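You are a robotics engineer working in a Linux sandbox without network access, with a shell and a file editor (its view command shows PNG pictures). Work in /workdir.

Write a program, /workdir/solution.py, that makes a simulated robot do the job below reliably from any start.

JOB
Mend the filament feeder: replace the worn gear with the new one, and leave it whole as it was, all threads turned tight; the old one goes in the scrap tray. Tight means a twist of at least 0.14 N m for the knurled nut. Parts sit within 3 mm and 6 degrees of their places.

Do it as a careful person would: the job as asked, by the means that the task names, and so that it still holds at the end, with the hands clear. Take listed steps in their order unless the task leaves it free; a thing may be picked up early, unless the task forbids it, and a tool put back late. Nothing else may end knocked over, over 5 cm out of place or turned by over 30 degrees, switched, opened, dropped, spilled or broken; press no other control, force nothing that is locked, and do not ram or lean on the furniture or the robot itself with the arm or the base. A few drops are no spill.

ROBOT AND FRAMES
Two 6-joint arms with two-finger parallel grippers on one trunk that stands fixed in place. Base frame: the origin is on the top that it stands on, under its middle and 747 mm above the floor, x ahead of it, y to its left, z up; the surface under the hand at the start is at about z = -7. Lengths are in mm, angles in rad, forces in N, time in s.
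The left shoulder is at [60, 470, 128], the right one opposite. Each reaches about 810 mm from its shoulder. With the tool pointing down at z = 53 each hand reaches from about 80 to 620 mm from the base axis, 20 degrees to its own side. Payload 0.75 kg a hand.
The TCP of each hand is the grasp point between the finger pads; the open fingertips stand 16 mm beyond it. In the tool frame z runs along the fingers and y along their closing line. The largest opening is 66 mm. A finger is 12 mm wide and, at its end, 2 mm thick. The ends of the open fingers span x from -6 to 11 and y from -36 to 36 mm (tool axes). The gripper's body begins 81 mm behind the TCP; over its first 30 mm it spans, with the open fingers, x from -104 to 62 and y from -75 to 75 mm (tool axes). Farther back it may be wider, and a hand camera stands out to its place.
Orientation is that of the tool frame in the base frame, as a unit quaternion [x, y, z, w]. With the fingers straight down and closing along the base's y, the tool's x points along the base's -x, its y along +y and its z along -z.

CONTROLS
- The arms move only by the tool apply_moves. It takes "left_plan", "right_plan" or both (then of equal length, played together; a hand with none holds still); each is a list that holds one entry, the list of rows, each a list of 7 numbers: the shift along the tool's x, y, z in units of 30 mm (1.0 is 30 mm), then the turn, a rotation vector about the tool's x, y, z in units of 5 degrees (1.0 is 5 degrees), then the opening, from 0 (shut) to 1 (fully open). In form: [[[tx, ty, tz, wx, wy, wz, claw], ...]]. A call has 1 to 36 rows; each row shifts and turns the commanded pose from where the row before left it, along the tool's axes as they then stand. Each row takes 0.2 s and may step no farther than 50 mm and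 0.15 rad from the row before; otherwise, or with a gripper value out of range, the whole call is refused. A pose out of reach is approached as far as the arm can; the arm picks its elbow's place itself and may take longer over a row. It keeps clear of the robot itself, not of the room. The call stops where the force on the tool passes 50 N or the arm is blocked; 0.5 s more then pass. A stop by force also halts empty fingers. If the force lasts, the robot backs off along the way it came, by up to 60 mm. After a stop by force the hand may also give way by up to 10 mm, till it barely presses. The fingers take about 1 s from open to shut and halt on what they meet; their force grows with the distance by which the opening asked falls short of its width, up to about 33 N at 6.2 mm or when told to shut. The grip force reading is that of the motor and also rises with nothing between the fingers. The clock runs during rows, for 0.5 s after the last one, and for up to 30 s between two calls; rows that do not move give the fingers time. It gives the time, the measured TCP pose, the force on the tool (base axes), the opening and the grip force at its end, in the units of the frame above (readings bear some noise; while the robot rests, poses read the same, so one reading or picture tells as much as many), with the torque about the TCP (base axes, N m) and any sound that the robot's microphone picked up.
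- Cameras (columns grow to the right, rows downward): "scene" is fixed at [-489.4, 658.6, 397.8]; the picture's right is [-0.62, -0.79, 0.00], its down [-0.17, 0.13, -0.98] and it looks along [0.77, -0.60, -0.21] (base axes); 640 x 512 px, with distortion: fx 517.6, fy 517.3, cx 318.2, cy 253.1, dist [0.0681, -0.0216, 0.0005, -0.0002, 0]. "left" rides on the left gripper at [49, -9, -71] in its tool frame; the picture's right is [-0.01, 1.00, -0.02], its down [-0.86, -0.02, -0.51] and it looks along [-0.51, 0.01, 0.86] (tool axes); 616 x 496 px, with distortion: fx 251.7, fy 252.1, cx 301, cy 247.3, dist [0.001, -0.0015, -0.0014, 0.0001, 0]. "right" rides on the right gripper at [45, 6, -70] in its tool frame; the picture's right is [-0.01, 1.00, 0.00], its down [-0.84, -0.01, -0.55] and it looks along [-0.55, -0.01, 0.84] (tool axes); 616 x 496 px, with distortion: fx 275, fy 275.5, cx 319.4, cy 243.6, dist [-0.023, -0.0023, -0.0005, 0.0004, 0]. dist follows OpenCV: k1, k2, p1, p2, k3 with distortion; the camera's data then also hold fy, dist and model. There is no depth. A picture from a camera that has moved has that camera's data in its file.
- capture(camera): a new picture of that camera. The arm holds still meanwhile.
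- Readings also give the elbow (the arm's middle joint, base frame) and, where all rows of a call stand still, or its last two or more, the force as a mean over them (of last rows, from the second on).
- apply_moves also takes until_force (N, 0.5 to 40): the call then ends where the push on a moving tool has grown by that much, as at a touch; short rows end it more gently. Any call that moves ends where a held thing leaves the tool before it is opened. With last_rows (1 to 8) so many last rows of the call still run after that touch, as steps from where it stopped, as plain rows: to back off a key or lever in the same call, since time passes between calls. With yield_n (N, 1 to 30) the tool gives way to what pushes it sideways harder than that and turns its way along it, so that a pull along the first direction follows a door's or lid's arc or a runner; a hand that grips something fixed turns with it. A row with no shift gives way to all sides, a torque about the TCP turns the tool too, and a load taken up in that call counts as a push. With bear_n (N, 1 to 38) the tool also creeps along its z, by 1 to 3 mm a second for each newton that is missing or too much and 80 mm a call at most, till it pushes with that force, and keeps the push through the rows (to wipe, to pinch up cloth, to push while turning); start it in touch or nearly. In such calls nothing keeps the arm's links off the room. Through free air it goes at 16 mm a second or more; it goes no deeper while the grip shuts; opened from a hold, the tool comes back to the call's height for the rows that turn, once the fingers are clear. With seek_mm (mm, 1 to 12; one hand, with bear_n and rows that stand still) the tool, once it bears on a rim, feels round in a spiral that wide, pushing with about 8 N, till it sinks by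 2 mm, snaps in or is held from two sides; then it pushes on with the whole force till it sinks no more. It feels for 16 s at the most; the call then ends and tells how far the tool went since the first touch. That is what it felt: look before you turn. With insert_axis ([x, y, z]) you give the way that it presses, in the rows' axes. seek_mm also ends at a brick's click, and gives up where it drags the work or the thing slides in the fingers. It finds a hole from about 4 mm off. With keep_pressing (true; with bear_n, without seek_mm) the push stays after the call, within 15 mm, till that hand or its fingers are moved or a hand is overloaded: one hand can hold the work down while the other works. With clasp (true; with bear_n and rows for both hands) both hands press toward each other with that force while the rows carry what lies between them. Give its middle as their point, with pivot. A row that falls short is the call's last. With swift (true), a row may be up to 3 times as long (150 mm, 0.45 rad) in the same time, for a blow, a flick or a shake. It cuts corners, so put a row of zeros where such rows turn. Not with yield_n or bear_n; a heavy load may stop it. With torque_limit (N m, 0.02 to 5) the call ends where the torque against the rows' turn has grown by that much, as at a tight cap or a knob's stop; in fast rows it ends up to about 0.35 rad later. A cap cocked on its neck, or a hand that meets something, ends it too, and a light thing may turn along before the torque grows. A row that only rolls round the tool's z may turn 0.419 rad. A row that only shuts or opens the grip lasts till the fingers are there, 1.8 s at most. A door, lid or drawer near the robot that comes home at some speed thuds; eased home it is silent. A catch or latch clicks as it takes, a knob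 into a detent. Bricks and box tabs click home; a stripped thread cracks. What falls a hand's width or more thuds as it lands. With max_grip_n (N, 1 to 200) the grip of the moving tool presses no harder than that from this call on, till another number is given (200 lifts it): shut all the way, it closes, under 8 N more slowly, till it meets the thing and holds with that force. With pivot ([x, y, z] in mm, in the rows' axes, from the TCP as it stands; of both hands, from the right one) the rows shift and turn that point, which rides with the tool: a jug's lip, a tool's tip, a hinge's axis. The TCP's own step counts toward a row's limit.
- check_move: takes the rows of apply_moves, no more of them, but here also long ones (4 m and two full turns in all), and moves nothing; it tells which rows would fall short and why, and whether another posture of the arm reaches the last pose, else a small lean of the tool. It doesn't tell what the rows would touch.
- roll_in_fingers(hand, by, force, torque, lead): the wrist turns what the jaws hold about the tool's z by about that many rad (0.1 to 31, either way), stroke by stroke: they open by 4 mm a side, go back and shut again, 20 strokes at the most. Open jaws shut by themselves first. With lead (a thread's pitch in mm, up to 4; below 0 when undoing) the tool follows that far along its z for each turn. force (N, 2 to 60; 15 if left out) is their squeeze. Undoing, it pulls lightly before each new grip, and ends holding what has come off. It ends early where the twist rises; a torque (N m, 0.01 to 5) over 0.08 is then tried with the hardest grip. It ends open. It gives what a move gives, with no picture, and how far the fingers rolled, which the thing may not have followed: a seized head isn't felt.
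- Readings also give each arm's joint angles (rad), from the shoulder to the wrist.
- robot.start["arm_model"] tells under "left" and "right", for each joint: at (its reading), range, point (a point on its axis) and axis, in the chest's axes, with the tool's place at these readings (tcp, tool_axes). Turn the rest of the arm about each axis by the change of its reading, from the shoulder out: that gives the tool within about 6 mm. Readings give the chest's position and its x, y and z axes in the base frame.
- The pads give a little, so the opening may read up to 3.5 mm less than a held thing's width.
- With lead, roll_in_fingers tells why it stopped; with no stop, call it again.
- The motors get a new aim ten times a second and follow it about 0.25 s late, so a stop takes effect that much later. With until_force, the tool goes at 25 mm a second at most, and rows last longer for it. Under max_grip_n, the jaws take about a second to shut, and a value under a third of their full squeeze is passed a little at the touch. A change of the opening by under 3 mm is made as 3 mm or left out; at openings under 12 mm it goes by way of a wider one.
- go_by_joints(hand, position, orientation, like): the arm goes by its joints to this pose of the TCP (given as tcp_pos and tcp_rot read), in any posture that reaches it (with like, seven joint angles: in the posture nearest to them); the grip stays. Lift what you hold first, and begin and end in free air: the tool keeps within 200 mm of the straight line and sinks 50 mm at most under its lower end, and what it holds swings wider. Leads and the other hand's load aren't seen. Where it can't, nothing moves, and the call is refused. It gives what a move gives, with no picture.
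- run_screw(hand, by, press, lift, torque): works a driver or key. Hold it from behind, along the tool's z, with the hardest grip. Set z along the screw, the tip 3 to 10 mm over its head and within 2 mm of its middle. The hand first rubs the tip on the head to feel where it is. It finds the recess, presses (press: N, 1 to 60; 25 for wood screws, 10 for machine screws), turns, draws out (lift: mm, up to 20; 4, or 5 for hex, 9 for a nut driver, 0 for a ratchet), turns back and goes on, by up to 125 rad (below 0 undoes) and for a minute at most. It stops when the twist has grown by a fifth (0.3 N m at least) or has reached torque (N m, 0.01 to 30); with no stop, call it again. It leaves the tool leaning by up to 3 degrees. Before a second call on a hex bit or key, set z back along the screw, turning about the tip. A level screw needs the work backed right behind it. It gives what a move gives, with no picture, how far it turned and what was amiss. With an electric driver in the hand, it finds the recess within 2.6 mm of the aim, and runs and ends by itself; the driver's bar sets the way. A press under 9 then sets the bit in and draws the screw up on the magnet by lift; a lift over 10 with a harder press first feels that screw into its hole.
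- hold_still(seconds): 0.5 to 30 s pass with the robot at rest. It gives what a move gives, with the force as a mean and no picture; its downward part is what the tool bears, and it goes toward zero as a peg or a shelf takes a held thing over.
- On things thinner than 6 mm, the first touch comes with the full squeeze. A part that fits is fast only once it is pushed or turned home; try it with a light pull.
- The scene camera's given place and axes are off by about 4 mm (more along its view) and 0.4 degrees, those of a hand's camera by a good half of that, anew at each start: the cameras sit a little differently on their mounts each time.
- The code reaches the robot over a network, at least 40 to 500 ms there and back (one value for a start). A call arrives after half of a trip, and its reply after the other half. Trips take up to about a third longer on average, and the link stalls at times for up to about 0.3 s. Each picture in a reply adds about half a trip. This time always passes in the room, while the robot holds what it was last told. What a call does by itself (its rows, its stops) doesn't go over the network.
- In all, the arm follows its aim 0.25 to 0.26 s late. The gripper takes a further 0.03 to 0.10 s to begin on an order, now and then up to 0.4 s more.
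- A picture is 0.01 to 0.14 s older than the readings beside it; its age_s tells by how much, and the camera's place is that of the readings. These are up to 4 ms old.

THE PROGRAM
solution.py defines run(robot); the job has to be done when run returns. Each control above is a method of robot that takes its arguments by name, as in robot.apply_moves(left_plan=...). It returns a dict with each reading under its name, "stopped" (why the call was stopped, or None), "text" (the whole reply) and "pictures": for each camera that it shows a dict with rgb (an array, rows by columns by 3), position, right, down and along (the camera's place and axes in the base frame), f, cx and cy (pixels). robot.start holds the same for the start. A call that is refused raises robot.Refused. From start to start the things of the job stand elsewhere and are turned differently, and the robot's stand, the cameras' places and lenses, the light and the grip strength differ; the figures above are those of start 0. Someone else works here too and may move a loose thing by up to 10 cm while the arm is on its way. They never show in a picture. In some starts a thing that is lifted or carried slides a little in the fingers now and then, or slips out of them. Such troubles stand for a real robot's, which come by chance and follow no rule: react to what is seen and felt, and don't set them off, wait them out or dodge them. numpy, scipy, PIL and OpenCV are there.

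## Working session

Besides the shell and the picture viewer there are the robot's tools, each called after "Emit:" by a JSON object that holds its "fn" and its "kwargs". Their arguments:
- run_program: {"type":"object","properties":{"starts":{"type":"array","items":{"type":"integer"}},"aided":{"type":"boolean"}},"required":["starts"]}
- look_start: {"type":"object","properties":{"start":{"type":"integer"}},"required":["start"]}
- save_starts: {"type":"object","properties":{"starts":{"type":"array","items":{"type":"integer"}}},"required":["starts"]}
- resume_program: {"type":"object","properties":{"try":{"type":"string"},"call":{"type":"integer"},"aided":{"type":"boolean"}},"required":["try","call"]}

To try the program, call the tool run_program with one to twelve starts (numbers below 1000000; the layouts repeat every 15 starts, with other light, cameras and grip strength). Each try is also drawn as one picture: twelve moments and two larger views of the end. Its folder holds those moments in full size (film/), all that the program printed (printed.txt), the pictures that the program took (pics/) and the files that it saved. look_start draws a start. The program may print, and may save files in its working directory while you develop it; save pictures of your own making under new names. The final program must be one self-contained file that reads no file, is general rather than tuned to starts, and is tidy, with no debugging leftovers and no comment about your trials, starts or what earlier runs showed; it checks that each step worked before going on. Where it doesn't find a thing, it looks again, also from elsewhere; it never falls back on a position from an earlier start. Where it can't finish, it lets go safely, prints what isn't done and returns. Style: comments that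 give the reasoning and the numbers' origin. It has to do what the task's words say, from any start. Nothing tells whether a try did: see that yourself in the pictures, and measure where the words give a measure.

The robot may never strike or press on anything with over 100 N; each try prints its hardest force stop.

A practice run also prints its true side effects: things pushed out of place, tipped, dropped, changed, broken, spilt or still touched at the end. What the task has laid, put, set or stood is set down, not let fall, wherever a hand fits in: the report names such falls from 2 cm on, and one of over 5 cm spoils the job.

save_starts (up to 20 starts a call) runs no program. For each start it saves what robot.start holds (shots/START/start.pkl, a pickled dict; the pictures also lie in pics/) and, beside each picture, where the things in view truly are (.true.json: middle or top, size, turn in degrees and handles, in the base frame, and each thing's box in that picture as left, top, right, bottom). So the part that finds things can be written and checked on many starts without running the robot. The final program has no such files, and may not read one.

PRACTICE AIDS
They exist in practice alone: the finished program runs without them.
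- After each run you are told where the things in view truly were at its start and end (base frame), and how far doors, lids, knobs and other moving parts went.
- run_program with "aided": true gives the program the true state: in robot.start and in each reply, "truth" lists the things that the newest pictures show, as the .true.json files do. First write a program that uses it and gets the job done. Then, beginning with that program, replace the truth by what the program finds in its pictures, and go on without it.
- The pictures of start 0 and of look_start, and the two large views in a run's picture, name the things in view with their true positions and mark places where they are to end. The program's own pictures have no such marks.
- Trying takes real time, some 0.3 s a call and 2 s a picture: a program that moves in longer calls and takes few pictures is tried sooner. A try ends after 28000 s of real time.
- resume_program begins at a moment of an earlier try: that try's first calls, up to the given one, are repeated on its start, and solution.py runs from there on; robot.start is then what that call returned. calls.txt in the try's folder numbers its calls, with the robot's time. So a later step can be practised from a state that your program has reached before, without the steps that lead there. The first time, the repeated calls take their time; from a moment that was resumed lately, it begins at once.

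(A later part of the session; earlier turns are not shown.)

View /tmp/a.png

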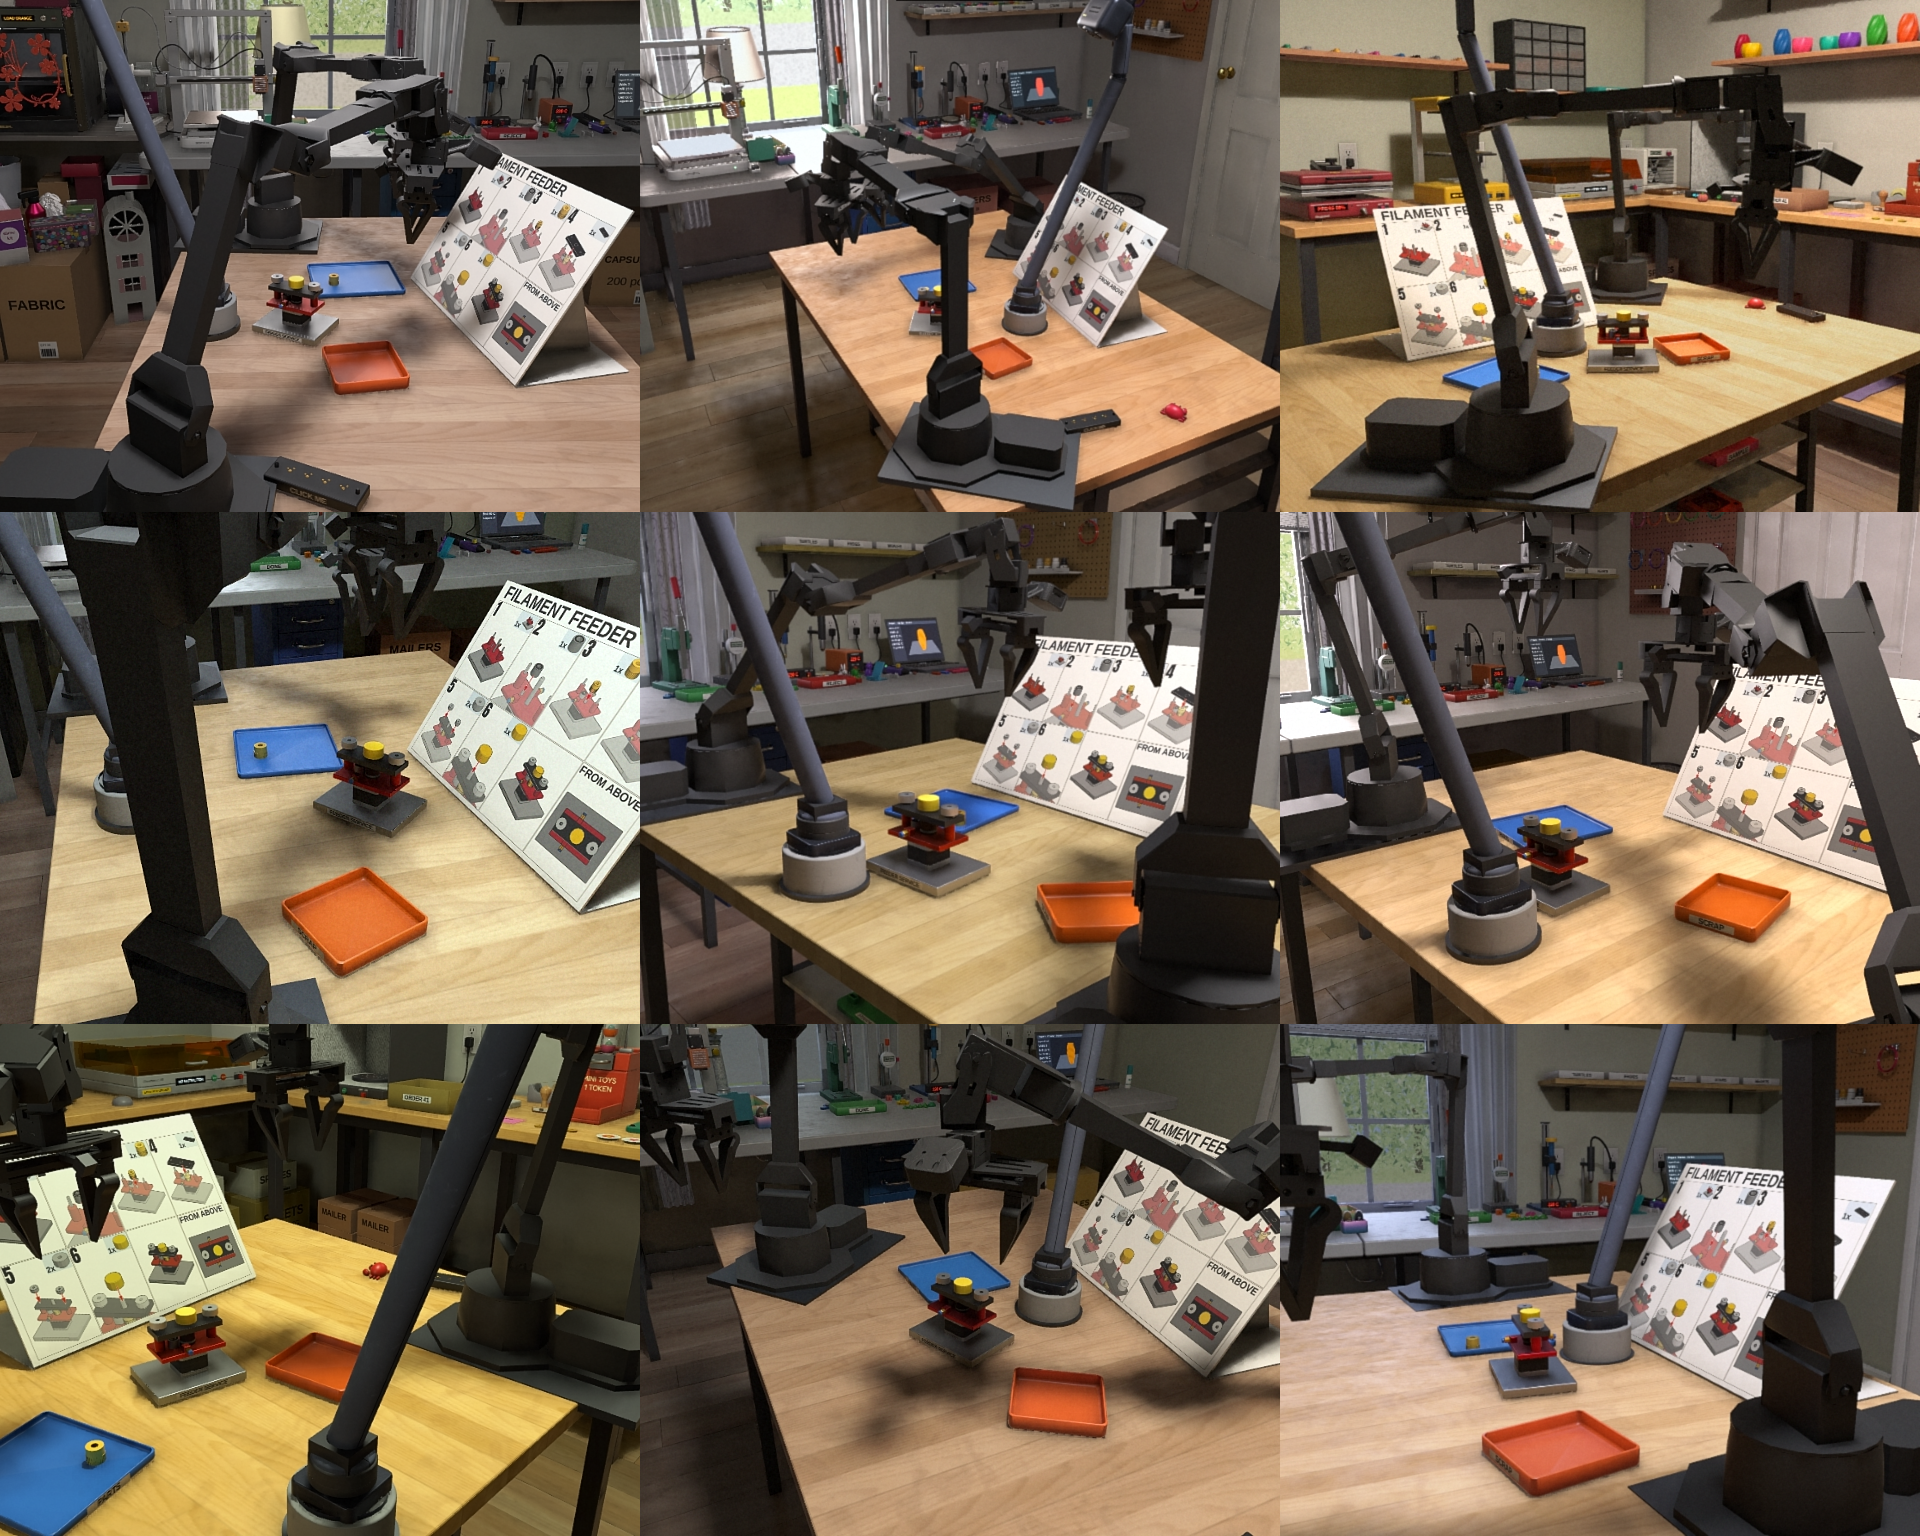

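View /tmp/b.png

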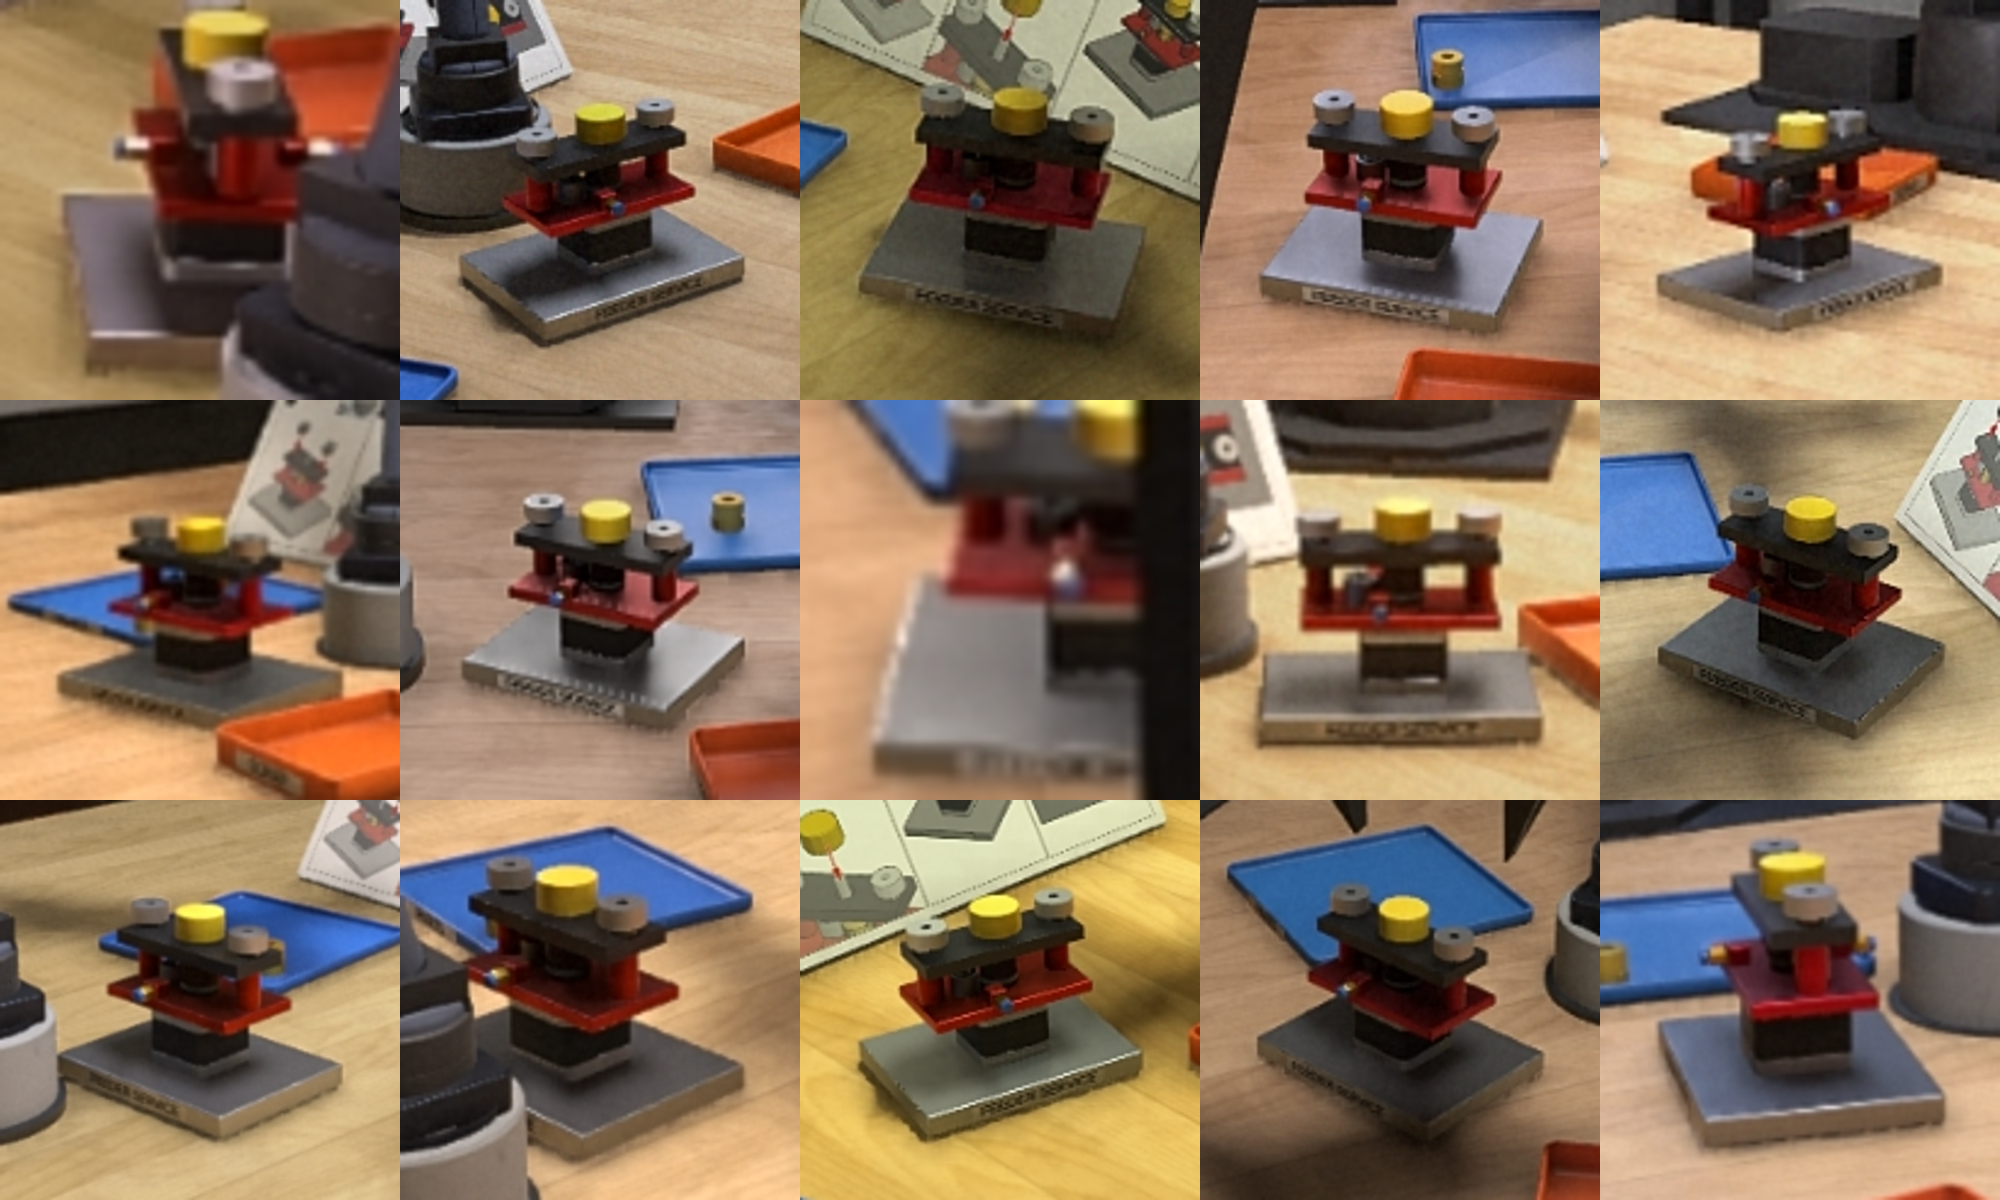

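```bash
mkdir -p /workdir/dev; cd /workdir; cat > dev/base0.py <<'EOF'
import numpy as np, time, os, pickle, sys
from scipy.spatial.transform import Rotation as Rot
np.set_printoptions(precision=2, suppress=True, linewidth=200)
def down(yaw, tilt=0.0):
    R0=np.array([[-1,0,0],[0,1,0],[0,0,-1.0]])
    return Rot.from_euler('z',yaw).as_matrix()@R0@Rot.from_euler('y',tilt).as_matrix()
class Arm:
    def __init__(s, robot, side):
        s.r=robot; s.side=side; s.last=robot.start; s.claw=1.0
        s.cp,s.cR=s.pose()
    def pose(s):
        return np.array(s.last[s.side+'_tcp_pos'],float), Rot.from_quat(s.last[s.side+'_tcp_rot']).as_matrix()
    def rows(s,p0,R0,p,R,step=30,astep=0.12):
        rv=Rot.from_matrix(R0.T@R).as_rotvec()
        n=int(max(1,np.ceil(np.linalg.norm(p-p0)/step),np.ceil(np.linalg.norm(rv)/astep)))
        out=[];Rk=R0
        for k in range(n):
            out.append([*(Rk.T@(p-p0)/n/30),*(np.degrees(rv/n)/5),s.claw])
            Rk=Rk@Rot.from_rotvec(rv/n).as_matrix()
        return [[float(x) for x in r] for r in out]
    def play(s,rows,**kw):
        t=time.time()
        s.last=s.r.apply_moves(**{s.side+'_plan':[rows]},**kw)
        s.dt=time.time()-t
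        return s.last
    def go(s,p,R,step=30,**kw):
        p=np.array(p,float)
        s.play(s.rows(s.cp,s.cR,p,R,step),**kw)
        s.cp,s.cR=p,R
        s.report()
    def report(s):
        mp,mR=s.pose()
        print('t',s.last['time'],'dt %.1f'%s.dt,'cmd',s.cp,'err',mp-s.cp,np.degrees(Rot.from_matrix(mR@s.cR.T).as_rotvec()),'F',s.last[s.side+'_ft_force'],s.last['stopped'],list(s.last['pictures']))
EOF
cat dev/base0.py > solution.py; cat >> solution.py <<'EOF'
def run(robot):
    print(os.getcwd(), os.listdir('.'), os.path.exists('/workdir/dev'), [a for a in dir(robot) if a[0]!='_'])
    import cv2, scipy; print(cv2.__version__, scipy.__version__, np.__version__)
    print(robot.start.get('truth'))
    a=Arm(robot,'right')
    f=np.array([309,-21,0.]); yaw=np.radians(-59+90)
    a.go([305,-120,257],down(yaw))
    print(a.last['text'])
    for i in range(3): a.go(a.cp,a.cR)
    a.go([300,40,200],down(0,np.radians(-30)))
    r=robot.capture(camera='right'); print(r['text'], r.keys())
    a.go([350,150,170],down(0,np.radians(-30)))
    r=robot.capture(camera='right')
    a.go([350,-10,170],down(0,np.radians(-30)))
    r=robot.capture(camera='right')
    a.go(f+[0,0,180],down(yaw))
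    r=robot.capture(camera='right')
    a.go(f+[0,0,120],down(yaw))
    r=robot.capture(camera='right')
    a.go(f+[-25,-15,115],down(yaw))
    r=robot.capture(camera='right')
    print(r.get('truth'))
    r=robot.check_move(right_plan=[[[0,0,-20,0,0,0,1]]]); print(r)
EOF
```

```text
(no output)
```

Emit:
{"fn": "run_program", "kwargs": {"starts": [2], "aided": true}}

```text
start 2: the program ran to its end; ended at 21 s after 17 calls; force stops 0; side effects: none; picture: runs/002_start2/film.png
truly, at the start (base frame, mm): feeder body middle [309.0, -21.0, 39.0], turned -59.0 degrees; idler bearing middle [300.0, -5.0, 50.0], turned -59.0 degrees; new gear middle [195.0, 129.0, 5.0], turned 31.0 degrees; feeder cover middle [309.0, -21.0, 70.0], turned -59.0 degrees; knurled nut middle [290.0, 11.0, 81.0], turned 74.0 degrees; knurled nut middle [329.0, -53.0, 80.0], turned -59.0 degrees; feed knob middle [310.0, -22.0, 84.0], turned -59.0 degrees; worn gear middle [310.0, -22.0, 54.0], turned -59.0 degrees; scrap tray top [165.0, -194.0, -5.0], turned -61.0 degrees; parts tray middle [235.0, 178.0, -4.0], turned -68.0 degrees; leaflet middle [534.0, 76.0, 124.0], turned -87.0 degrees; scrap tray middle [165.0, -194.0, 1.0], turned -61.0 degrees; clicker case middle [231.0, -470.0, 1.0], turned -3.0 degrees; toy crab middle [372.0, -492.0, 3.0], turned 38.0 degrees
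truly, at the end (base frame, mm): feeder body middle [309.0, -21.0, 39.0], turned -59.0 degrees; idler bearing middle [300.0, -5.0, 50.0], turned -59.0 degrees; new gear middle [195.0, 129.0, 5.0], turned 31.0 degrees; feeder cover middle [309.0, -21.0, 70.0], turned -59.0 degrees; knurled nut middle [290.0, 11.0, 81.0], turned 74.0 degrees; knurled nut middle [329.0, -53.0, 80.0], turned -59.0 degrees; feed knob middle [310.0, -22.0, 84.0], turned -59.0 degrees; worn gear middle [310.0, -22.0, 54.0], turned -59.0 degrees; scrap tray top [165.0, -194.0, -5.0], turned -61.0 degrees; scrap tray middle [165.0, -194.0, 1.0], turned -61.0 degrees; parts tray middle [235.0, 178.0, -4.0], turned -68.0 degrees; leaflet middle [534.0, 76.0, 124.0], turned -87.0 degrees
name': 'scrap tray', 'top': [165.0, -194.0, -5.0], 'size': [93.0, 111.0], 'yaw': -61.0}, {'name': 'scrap tray', 'centre': [165.0, -194.0, 1.0], 'size': [102.0, 122.0, 19.0], 'yaw': -61.0, 'tilt': 0, 'foot_top_z': [-9.0, 10.0]}, {'name': 'parts tray', 'centre': [235.0, 178.0, -4.0], 'size': [160.0, 174.0, 10.0], 'yaw': -68.0, 'tilt': 0, 'foot_top_z': [-9.0, 1.0]}, {'name': 'leaflet', 'centre': [534.0, 76.0, 124.0], 'size': [420.0, 193.0, 265.0], 'yaw': -87.0, 'tilt': 0, 'foot_top_z': [-9.0, 256.0]}]
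{'stopped': None, 'text': 'right hand would fall short: row 1 (row 1: joint 5 at its end (1 is at the shoulder); short by 363.0 mm and 0.0 rad; no clear posture reaches the last pose from here)', 'right hand would fall short': 'row 1 (row 1: joint 5 at its end (1 is at the shoulder); short by 363.0 mm and 0.0 rad; no clear posture reaches the last pose from here)', 'truth': [{'name': 'feeder body', 'centre': [309.0, -21.0, 39.0], 'size': [128.0, 99.0, 96.0], 'yaw': -59.0, 'tilt': 0, 'foot_top_z': [-9.0, 87.0]}, {'name': 'idler bearing', 'centre': [300.0, -5.0, 50.0], 'size': [16.0, 16.0, 12.0], 'yaw': -59.0, 'tilt': 0, 'foot_top_z': [44.0, 56.0]}, {'name': 'new gear', 'centre': [195.0, 129.0, 5.0], 'size': [21.0, 21.0, 20.0], 'yaw': 31.0, 'tilt': 0, 'foot_top_z': [-5.0, 15.0]}, {'name': 'feeder cover', 'centre': [309.0, -21.0, 70.0], 'size': [93.0, 36.0, 8.0], 'yaw': -59.0, 'tilt': 0, 'foot_top_z': [66.0, 74.0]}, {'name': 'knurled nut', 'centre': [290.0, 11.0, 81.0], 'size': [22.0, 22.0, 13.0], 'yaw': 74.0, 'tilt': 0, 'foot_top_z': [75.0, 88.0]}, {'name': 'knurled nut', 'centre': [329.0, -53.0, 80.0], 'size': [22.0, 22.0, 13.0], 'yaw': -59.0, 'tilt': 0, 'foot_top_z': [74.0, 87.0]}, {'name': 'feed knob', 'centre': [310.0, -22.0, 84.0], 'size': [28.0, 28.0, 14.0], 'yaw': -59.0, 'tilt': 0, 'foot_top_z': [77.0, 91.0]}, {'name': 'worn gear', 'centre': [310.0, -22.0, 54.0], 'size': [21.0, 21.0, 20.0], 'yaw': -59.0, 'tilt': 0, 'foot_top_z': [44.0, 64.0]}, {'name': 'scrap tray', 'top': [165.0, -194.0, -5.0], 'size': [93.0, 111.0], 'yaw': -61.0}, {'name': 'scrap tray', 'centre': [165.0, -194.0, 1.0], 'size': [102.0, 122.0, 19.0], 'yaw': -61.0, 'tilt': 0, 'foot_top_z': [-9.0, 10.0]}, {'name': 'parts tray', 'centre': [235.0, 178.0, -4.0], 'size': [160.0, 174.0, 10.0], 'yaw': -68.0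, 'tilt': 0, 'foot_top_z': [-9.0, 1.0]}, {'name': 'leaflet', 'centre': [534.0, 76.0, 124.0], 'size': [420.0, 193.0, 265.0], 'yaw': -87.0, 'tilt': 0, 'foot_top_z': [-9.0, 256.0]}], 'pictures': {}}
```

```bash
cd /workdir; ls -R runs | head -80; cut -c1-260 runs/002_start2/printed.txt; cat runs/002_start2/calls.txt | cut -c1-200
```

```text
runs:
002_start2

runs/002_start2:
calls.txt
film
film.png
pics
printed.txt
solution.py

runs/002_start2/film:
00_0s.png
01_0s.png
02_5s.png
03_5s.png
04_5s.png
05_13s.png
06_13s.png
07_18s.png
08_18s.png
09_18s.png
10_21s.png
11_21s.png

runs/002_start2/pics:
000_left.json
000_left.png
000_right.json
000_right.png
000_scene.json
000_scene.png
007_right.json
007_right.png
009_right.json
009_right.png
012_right.json
012_right.png
014_right.json
014_right.png
017_right.json
017_right.png
019_right.json
019_right.png
/workdir/runs/002_start2 ['.link', 'solution.py', 'printed.txt', 'pics'] True ['Refused', 'start']
4.12.0 1.16.1 2.3.5
[{'name': 'feeder body', 'centre': [309.0, -21.0, 39.0], 'size': [128.0, 99.0, 96.0], 'yaw': -59.0, 'tilt': 0, 'foot_top_z': [-9.0, 87.0]}, {'name': 'idler bearing', 'centre': [300.0, -5.0, 50.0], 'size': [16.0, 16.0, 12.0], 'yaw': -59.0, 'tilt': 0, 'foot_top_
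t 1.8 dt 0.7 cmd [ 305. -120.  257.] err [-1.4 -2.3  1.4] [ 0.11  0.03 -0.26] F [-3.9, -6.6, -4.3] None []
time: 1.8
left_tcp_pos: [322.2, 145.2, 255.9]
left_tcp_rot: [0.002, 1.0, 0.007, -0.004]
left_ft_force: [-1.1, 2.5, -2.3]
left_wrist_torque: [-0.18, -0.05, -0.02]
left_opening: 66.1
left_grasp_force: 0.1
left_joint angles: [0.894, 0.223, 0.0, 1.185, -0.002, 1.749, 0.887]
left_elbow: [138.1, 373.2, 407.0]
right_tcp_pos: [303.6, -122.3, 258.4]
right_tcp_rot: [-0.265, 0.964, 0.001, 0.0]
right_ft_force: [-3.9, -6.6, -4.3]
right_wrist_torque: [0.12, -0.09, 0.0]
right_opening: 66.1
right_grasp_force: 0.1
right_joint angles: [0.96, 0.241, 0.0, 1.152, 0.002, 1.749, 0.422]
right_elbow: [134.0, -364.0, 405.1]
right joints allow a turn about the tool's z of: [2.618, -3.491]
chest position: [-0.0, -0.0, 128.1]
chest axes: [[1.0, 0.0, 0.0], [0.0, 1.0, 0.0], [0.0, 0.0, 1.0]]
t 3.0 dt 0.4 cmd [ 305. -120.  257.] err [-1.  -1.8  1.5] [ 0.11  0.03 -0.26] F [-4.3, -6.8, -5.6] None []
t 4.1 dt 0.4 cmd [ 305. -120.  257.] err [-1.  -1.8  1.5] [ 0.11  0.03 -0.26] F [-4.5, -6.3, -4.9] None []
t 5.3 dt 0.4 cmd [ 305. -120.  257.] err [-1.  -1.8  1.5] [ 0.11  0.03 -0.26] F [-4.2, -6.8, -4.8] None []
t 7.7 dt 1.3 cmd [300.  40. 200.] err [-2.9 -1.3  2.2] [-0.12  0.34  0.44] F [-3.1, -11.5, -3.9] None []
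taken dict_keys(['stopped', 'text', 'taken', 'truth', 'pictures'])
t 9.7 dt 0.7 cmd [350. 150. 170.] err [-34.6 -89.4  28.6] [ 1.99 -0.3  -4.33] F [-4.1, -11.0, -0.1] None []
t 12.7 dt 1.0 cmd [350. -10. 170.] err [-41.5 -85.9  16.3] [-0.66  0.34 -0.18] F [2.4, 7.9, 1.1] None []
t 15.8 dt 0.9 cmd [309. -21. 180.] err [-41.  -88.8  24. ] [ 0.2 -0.3  0.1] F [-3.7, -6.2, -4.3] None []
t 17.9 dt 0.6 cmd [309. -21. 120.] err [-39.9 -85.9  28.9] [ 0.56 -0.32  0.1 ] F [1.3, 0.2, 1.7] None []
t 19.7 dt 0.5 cmd [284. -36. 115.] err [-39.7 -84.5  17.6] [-0.5   0.1   0.32] F [4.4, 7.3, 0.8] None []
[{'name': 'feeder body', 'centre': [309.0, -21.0, 39.0], 'size': [128.0, 99.0, 96.0], 'yaw': -59.0, 'tilt': 0, 'foot_top_z': [-9.0, 87.0]}, {'name': 'idler bearing', 'centre': [300.0, -5.0, 50.0], 'size': [16.0, 16.0, 12.0], 'yaw': -59.0, 'tilt': 0, 'foot_top_
{'stopped': None, 'text': 'right hand would fall short: row 1 (row 1: joint 5 at its end (1 is at the shoulder); short by 363.0 mm and 0.0 rad; no clear posture reaches the last pose from here)', 'right hand would fall short': 'row 1 (row 1: joint 5 at its end
1 1.8 s apply_moves
2 3.0 s apply_moves
3 4.1 s apply_moves
4 5.3 s apply_moves
5 7.7 s apply_moves
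6 8.1 s capture
7 9.7 s apply_moves
8 10.2 s capture
9 12.7 s apply_moves
10 13.2 s capture
11 15.8 s apply_moves
12 16.3 s capture
13 17.9 s apply_moves
14 18.3 s capture
15 19.7 s apply_moves
16 20.2 s capture
17 20.9 s check_move
```

View /workdir/runs/002_start2/film.png

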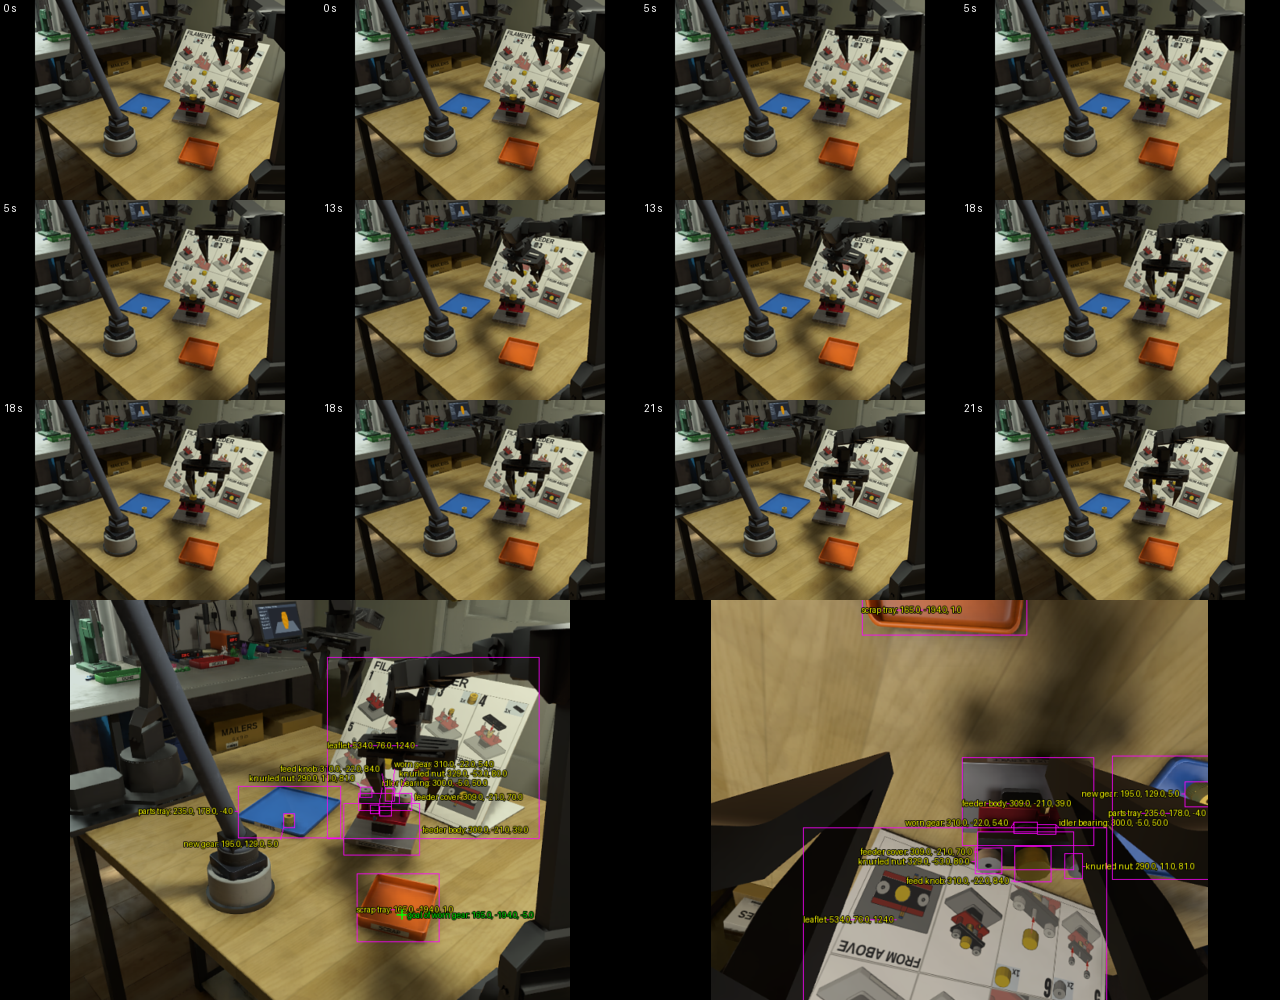

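```bash
cd /workdir; cat > dev/mont.py <<'EOF'
#!/usr/bin/env python3
# mont.py out cols scale [crop=l,t,r,b] [rot] files...
import sys
from PIL import Image, ImageDraw
a=sys.argv[1:]; out=a[0]; cols=int(a[1]); sc=float(a[2]); a=a[3:]
crop=None; rot=False; gam=1
while a[0].startswith(('crop=','rot','gam=')):
    if a[0]=='rot': rot=True
    elif a[0].startswith('gam='): gam=float(a[0][4:])
    else: crop=tuple(int(x) for x in a[0][5:].split(','))
    a=a[1:]
ims=[]
for f in a:
    im=Image.open(f).convert('RGB')
    if crop: im=im.crop(crop)
    if rot: im=im.rotate(180)
    if gam!=1: im=im.point(lambda v:int(255*(v/255)**gam))
    im=im.resize((int(im.width*sc),int(im.height*sc)),Image.BICUBIC)
    ImageDraw.Draw(im).text((3,3),'/'.join(f.replace('/pics','').split('/')[-2:]),fill=(0,255,255))
    ims.append(im)
w=max(i.width for i in ims); h=max(i.height for i in ims)
W=Image.new('RGB',(w*cols,h*((len(ims)+cols-1)//cols)))
for i,im in enumerate(ims): W.paste(im,((i%cols)*w,(i//cols)*h))
W.save(out)
EOF
chmod +x dev/mont.py; dev/mont.py /tmp/a.png 2 1.3 rot runs/002_start2/pics/{009,012,017,019}_right.png
```

```text
(no output)
```

View /tmp/a.png

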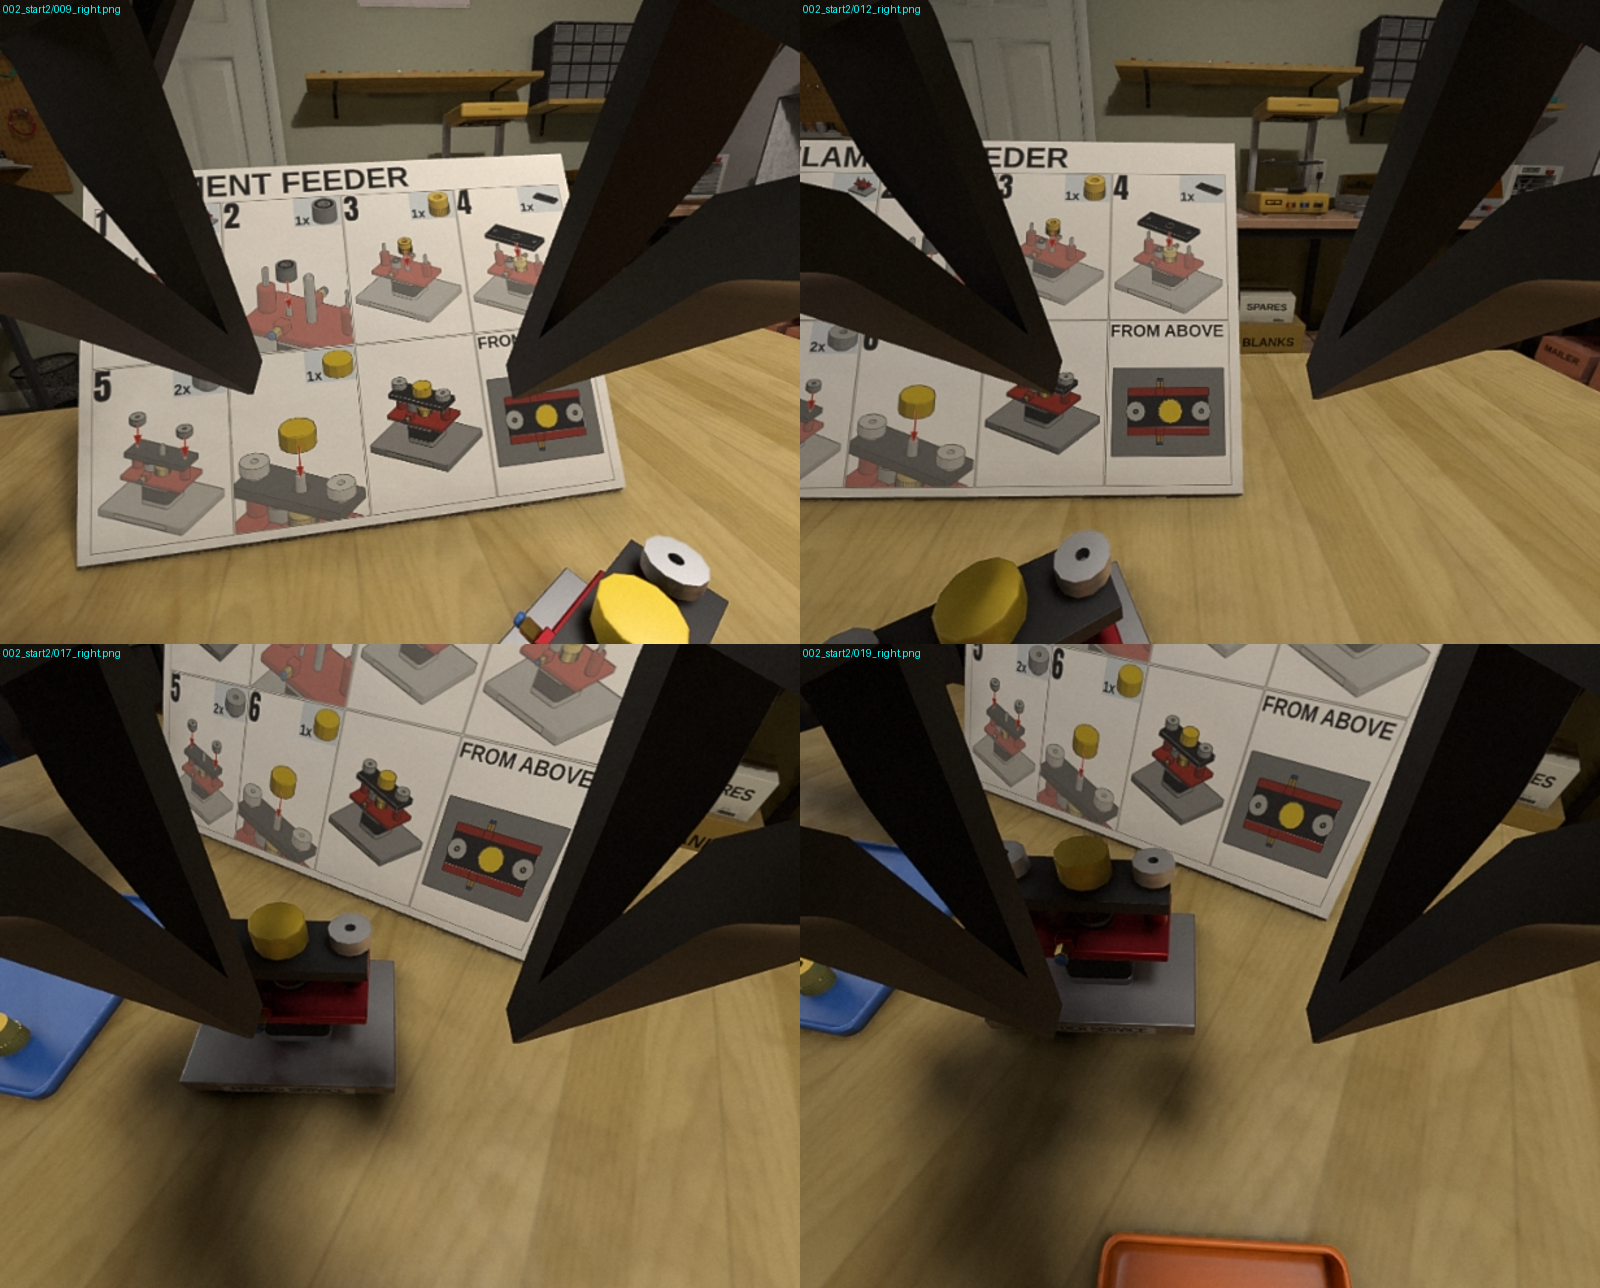

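```bash
cd /workdir; cat > dev/devlog.py <<'EOF'
"""development-only wrapper that records every call"""
import pickle, time, numpy as np
np.set_printoptions(precision=2, suppress=True, linewidth=220)
class Logged:
    def __init__(s, robot):
        s._r=robot; s.start=robot.start; s.Refused=robot.Refused; s.n=0; s.tag=''
        s._f=open('log.pkl','wb'); s._dump('start',{},robot.start)
    def _dump(s,name,kw,r):
        pickle.dump(dict(n=s.n,name=name,kw=kw,r=r,tag=s.tag),s._f); s._f.flush()
    def note(s,**kw): s._dump('note',kw,None)
    def __getattr__(s,name):
        f=getattr(s._r,name)
        def g(**kw):
            r=f(**kw); s.n+=1; s._dump(name,kw,r); return r
        return g
def load(d):
    out=[]
    with open(d+'/log.pkl','rb') as f:
        while True:
            try: out.append(pickle.load(f))
            except Exception: break
    return out
EOF
cat > dev/kin0.py <<'EOF'
import numpy as np
from scipy.spatial.transform import Rotation as Rot
def rv2R(v): return Rot.from_rotvec(v).as_matrix()
def R2rv(R): return Rot.from_matrix(R).as_rotvec()
def T_(R=None,p=(0,0,0)):
    T=np.eye(4); T[:3,3]=p
    if R is not None: T[:3,:3]=R
    return T
def down(yaw, tilt=0.0):
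    return rv2R([0,0,yaw])@np.diag([-1.,1,-1])@rv2R([0,tilt,0])
J6=[0,1,3,4,5,6]
class Kin:
    def __init__(s,start,side):
        m=start['arm_model'][side]; c=np.array(start['chest position'])
        s.q0=np.array(m['at'])[J6]; s.pt=np.array(m['point'])[J6]+c
        s.ax=np.array(m['axis'])[J6]; s.ax/=np.linalg.norm(s.ax,axis=1)[:,None]
        s.rng=np.array(m['range'])[J6]
        s.T0=T_(Rot.from_matrix(np.array(m['tool_axes']).T).as_matrix(),np.array(m['tcp'])+c)
    def fk(s,q,jac=False):
        M=np.eye(4); A=[];P=[]
        for a,p,d in zip(s.ax,s.pt,q-s.q0):
            A.append(M[:3,:3]@a); P.append(M[:3,:3]@p+M[:3,3])
            R=rv2R(a*d); M=M@T_(R,p-R@p)
        T=M@s.T0
        if not jac: return T
        A=np.array(A);P=np.array(P)
        return T,np.vstack([np.cross(A,T[:3,3]-P).T,A.T])
    def ik(s,T,q):
        q=np.array(q,float)
        for _ in range(40):
            F,J=s.fk(q,True)
            e=np.r_[T[:3,3]-F[:3,3],R2rv(T[:3,:3]@F[:3,:3].T)]
            W=np.r_[1,1,1,200,200,200.]
            if np.abs(e*W).max()<1e-3: return q
            Jw=J*W[:,None]
            d=np.linalg.solve(Jw.T@Jw+1*np.eye(6),Jw.T@(e*W))
            q+=d*min(1,0.4/np.abs(d).max())
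        return None
    def read(s,r,side):
        q=np.array(r[side+'_joint angles'])[J6]
        F,J=s.fk(q,True)
        e=np.r_[np.array(r[side+'_tcp_pos'])-F[:3,3],R2rv(Rot.from_quat(r[side+'_tcp_rot']).as_matrix()@F[:3,:3].T)]
        W=1/np.r_[.1,.1,.1,.001,.001,.001]
        Jw=J*W[:,None]
        return q+np.linalg.solve(Jw.T@Jw+np.eye(6)/.0004**2,Jw.T@(e*W)),e
class Arm:
    def __init__(s, robot, side):
        s.r=robot; s.side=side; s.last=robot.start; s.claw=1.0
        s.k=Kin(robot.start,side); s.upd(robot.start); s.C=s.T.copy()
    def upd(s,r):
        s.last=r; s.q,s.e=s.k.read(r,s.side); s.T=s.k.fk(s.q); s.F=np.array(r[s.side+'_ft_force']); return r
    def rows(s,A,B,step=30,astep=0.12):
        rv=R2rv(A[:3,:3].T@B[:3,:3]); d=B[:3,3]-A[:3,3]
        n=int(max(1,np.ceil(np.linalg.norm(d)/step),np.ceil(np.linalg.norm(rv)/astep)))
        return [[float(x) for x in [*((A[:3,:3]@rv2R(rv*k/n)).T@d/n/30),*(np.degrees(rv/n)/5),s.claw]] for k in range(n)]
    def play(s,rows,**kw):
        return s.upd(s.r.apply_moves(**{s.side+'_plan':[rows]},**kw))
    def go(s,T,step=30,**kw):
        s.play(s.rows(s.C,T,step),**kw); s.C=T.copy()
        s.qc=s.k.ik(T,s.q); s.r.note(C=s.C,qc=s.qc,q=s.q)
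    def report(s,t=''):
        print(t,'t',s.last['time'],'cmd',s.C[:3,3],'err',s.T[:3,3]-s.C[:3,3],'dq mrad',None if s.qc is None else (s.q-s.qc)*1000,'F',s.F,s.last['stopped'])
EOF
cat > solution.py <<'EOF'
import sys; sys.path.insert(0,'/workdir/dev')
from devlog import *; from kin0 import *
def run(robot):
    robot=Logged(robot)
    tr={t['name']:t for t in robot.start['truth']}
    f=np.array(tr['feeder cover']['centre']); fy=np.radians(tr['feeder cover']['yaw'])
    side='right' if f[1]<0 else 'left'; sg=-1 if side=='right' else 1
    a=Arm(robot,side); b=Arm(robot,'left' if side=='right' else 'right')
    b.go(T_(down(0),[330,-sg*440,300])); b.report()
    yaw=(fy+np.pi/2 +sg*0.8+np.pi/2)%np.pi-np.pi/2-sg*0.8
    for h,dy,dx,tilt in [(130,0,0,0),(80,0,0,0),(50,0,0,0),(50,0.7,0,0),(50,1.5,0,0),(50,0,0,0),(50,-.7,0,0),(50,-1.4,0,0),(50,0,0,0),(60,0,50,0),(60,0,0,0.5),(50,0,-50,-0.4),(10,0,-60,-0.6),(50,0,-50,0),(50,0,0,0)]:
        a.go(T_(down(yaw+dy,tilt),f+[dx*np.cos(yaw),dx*np.sin(yaw),h])); a.report()
        robot.capture(camera=side)
    q0=a.qc.copy()
    for j in range(6):
        sc=[1,1,1,3,3,3][j]
        for d in [12,9,6,3,0,-3,-12,-9,-6,-3,0]:
            q=q0.copy(); q[j]+=d*sc/1000
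            robot.tag=f'j{j} {d*sc}'
            a.go(a.k.fk(q)); print(j,d*sc,(a.q-q0)*1000,a.F)
            if d in (0,): robot.capture(camera=side)
EOF
```

```text
(no output)
```

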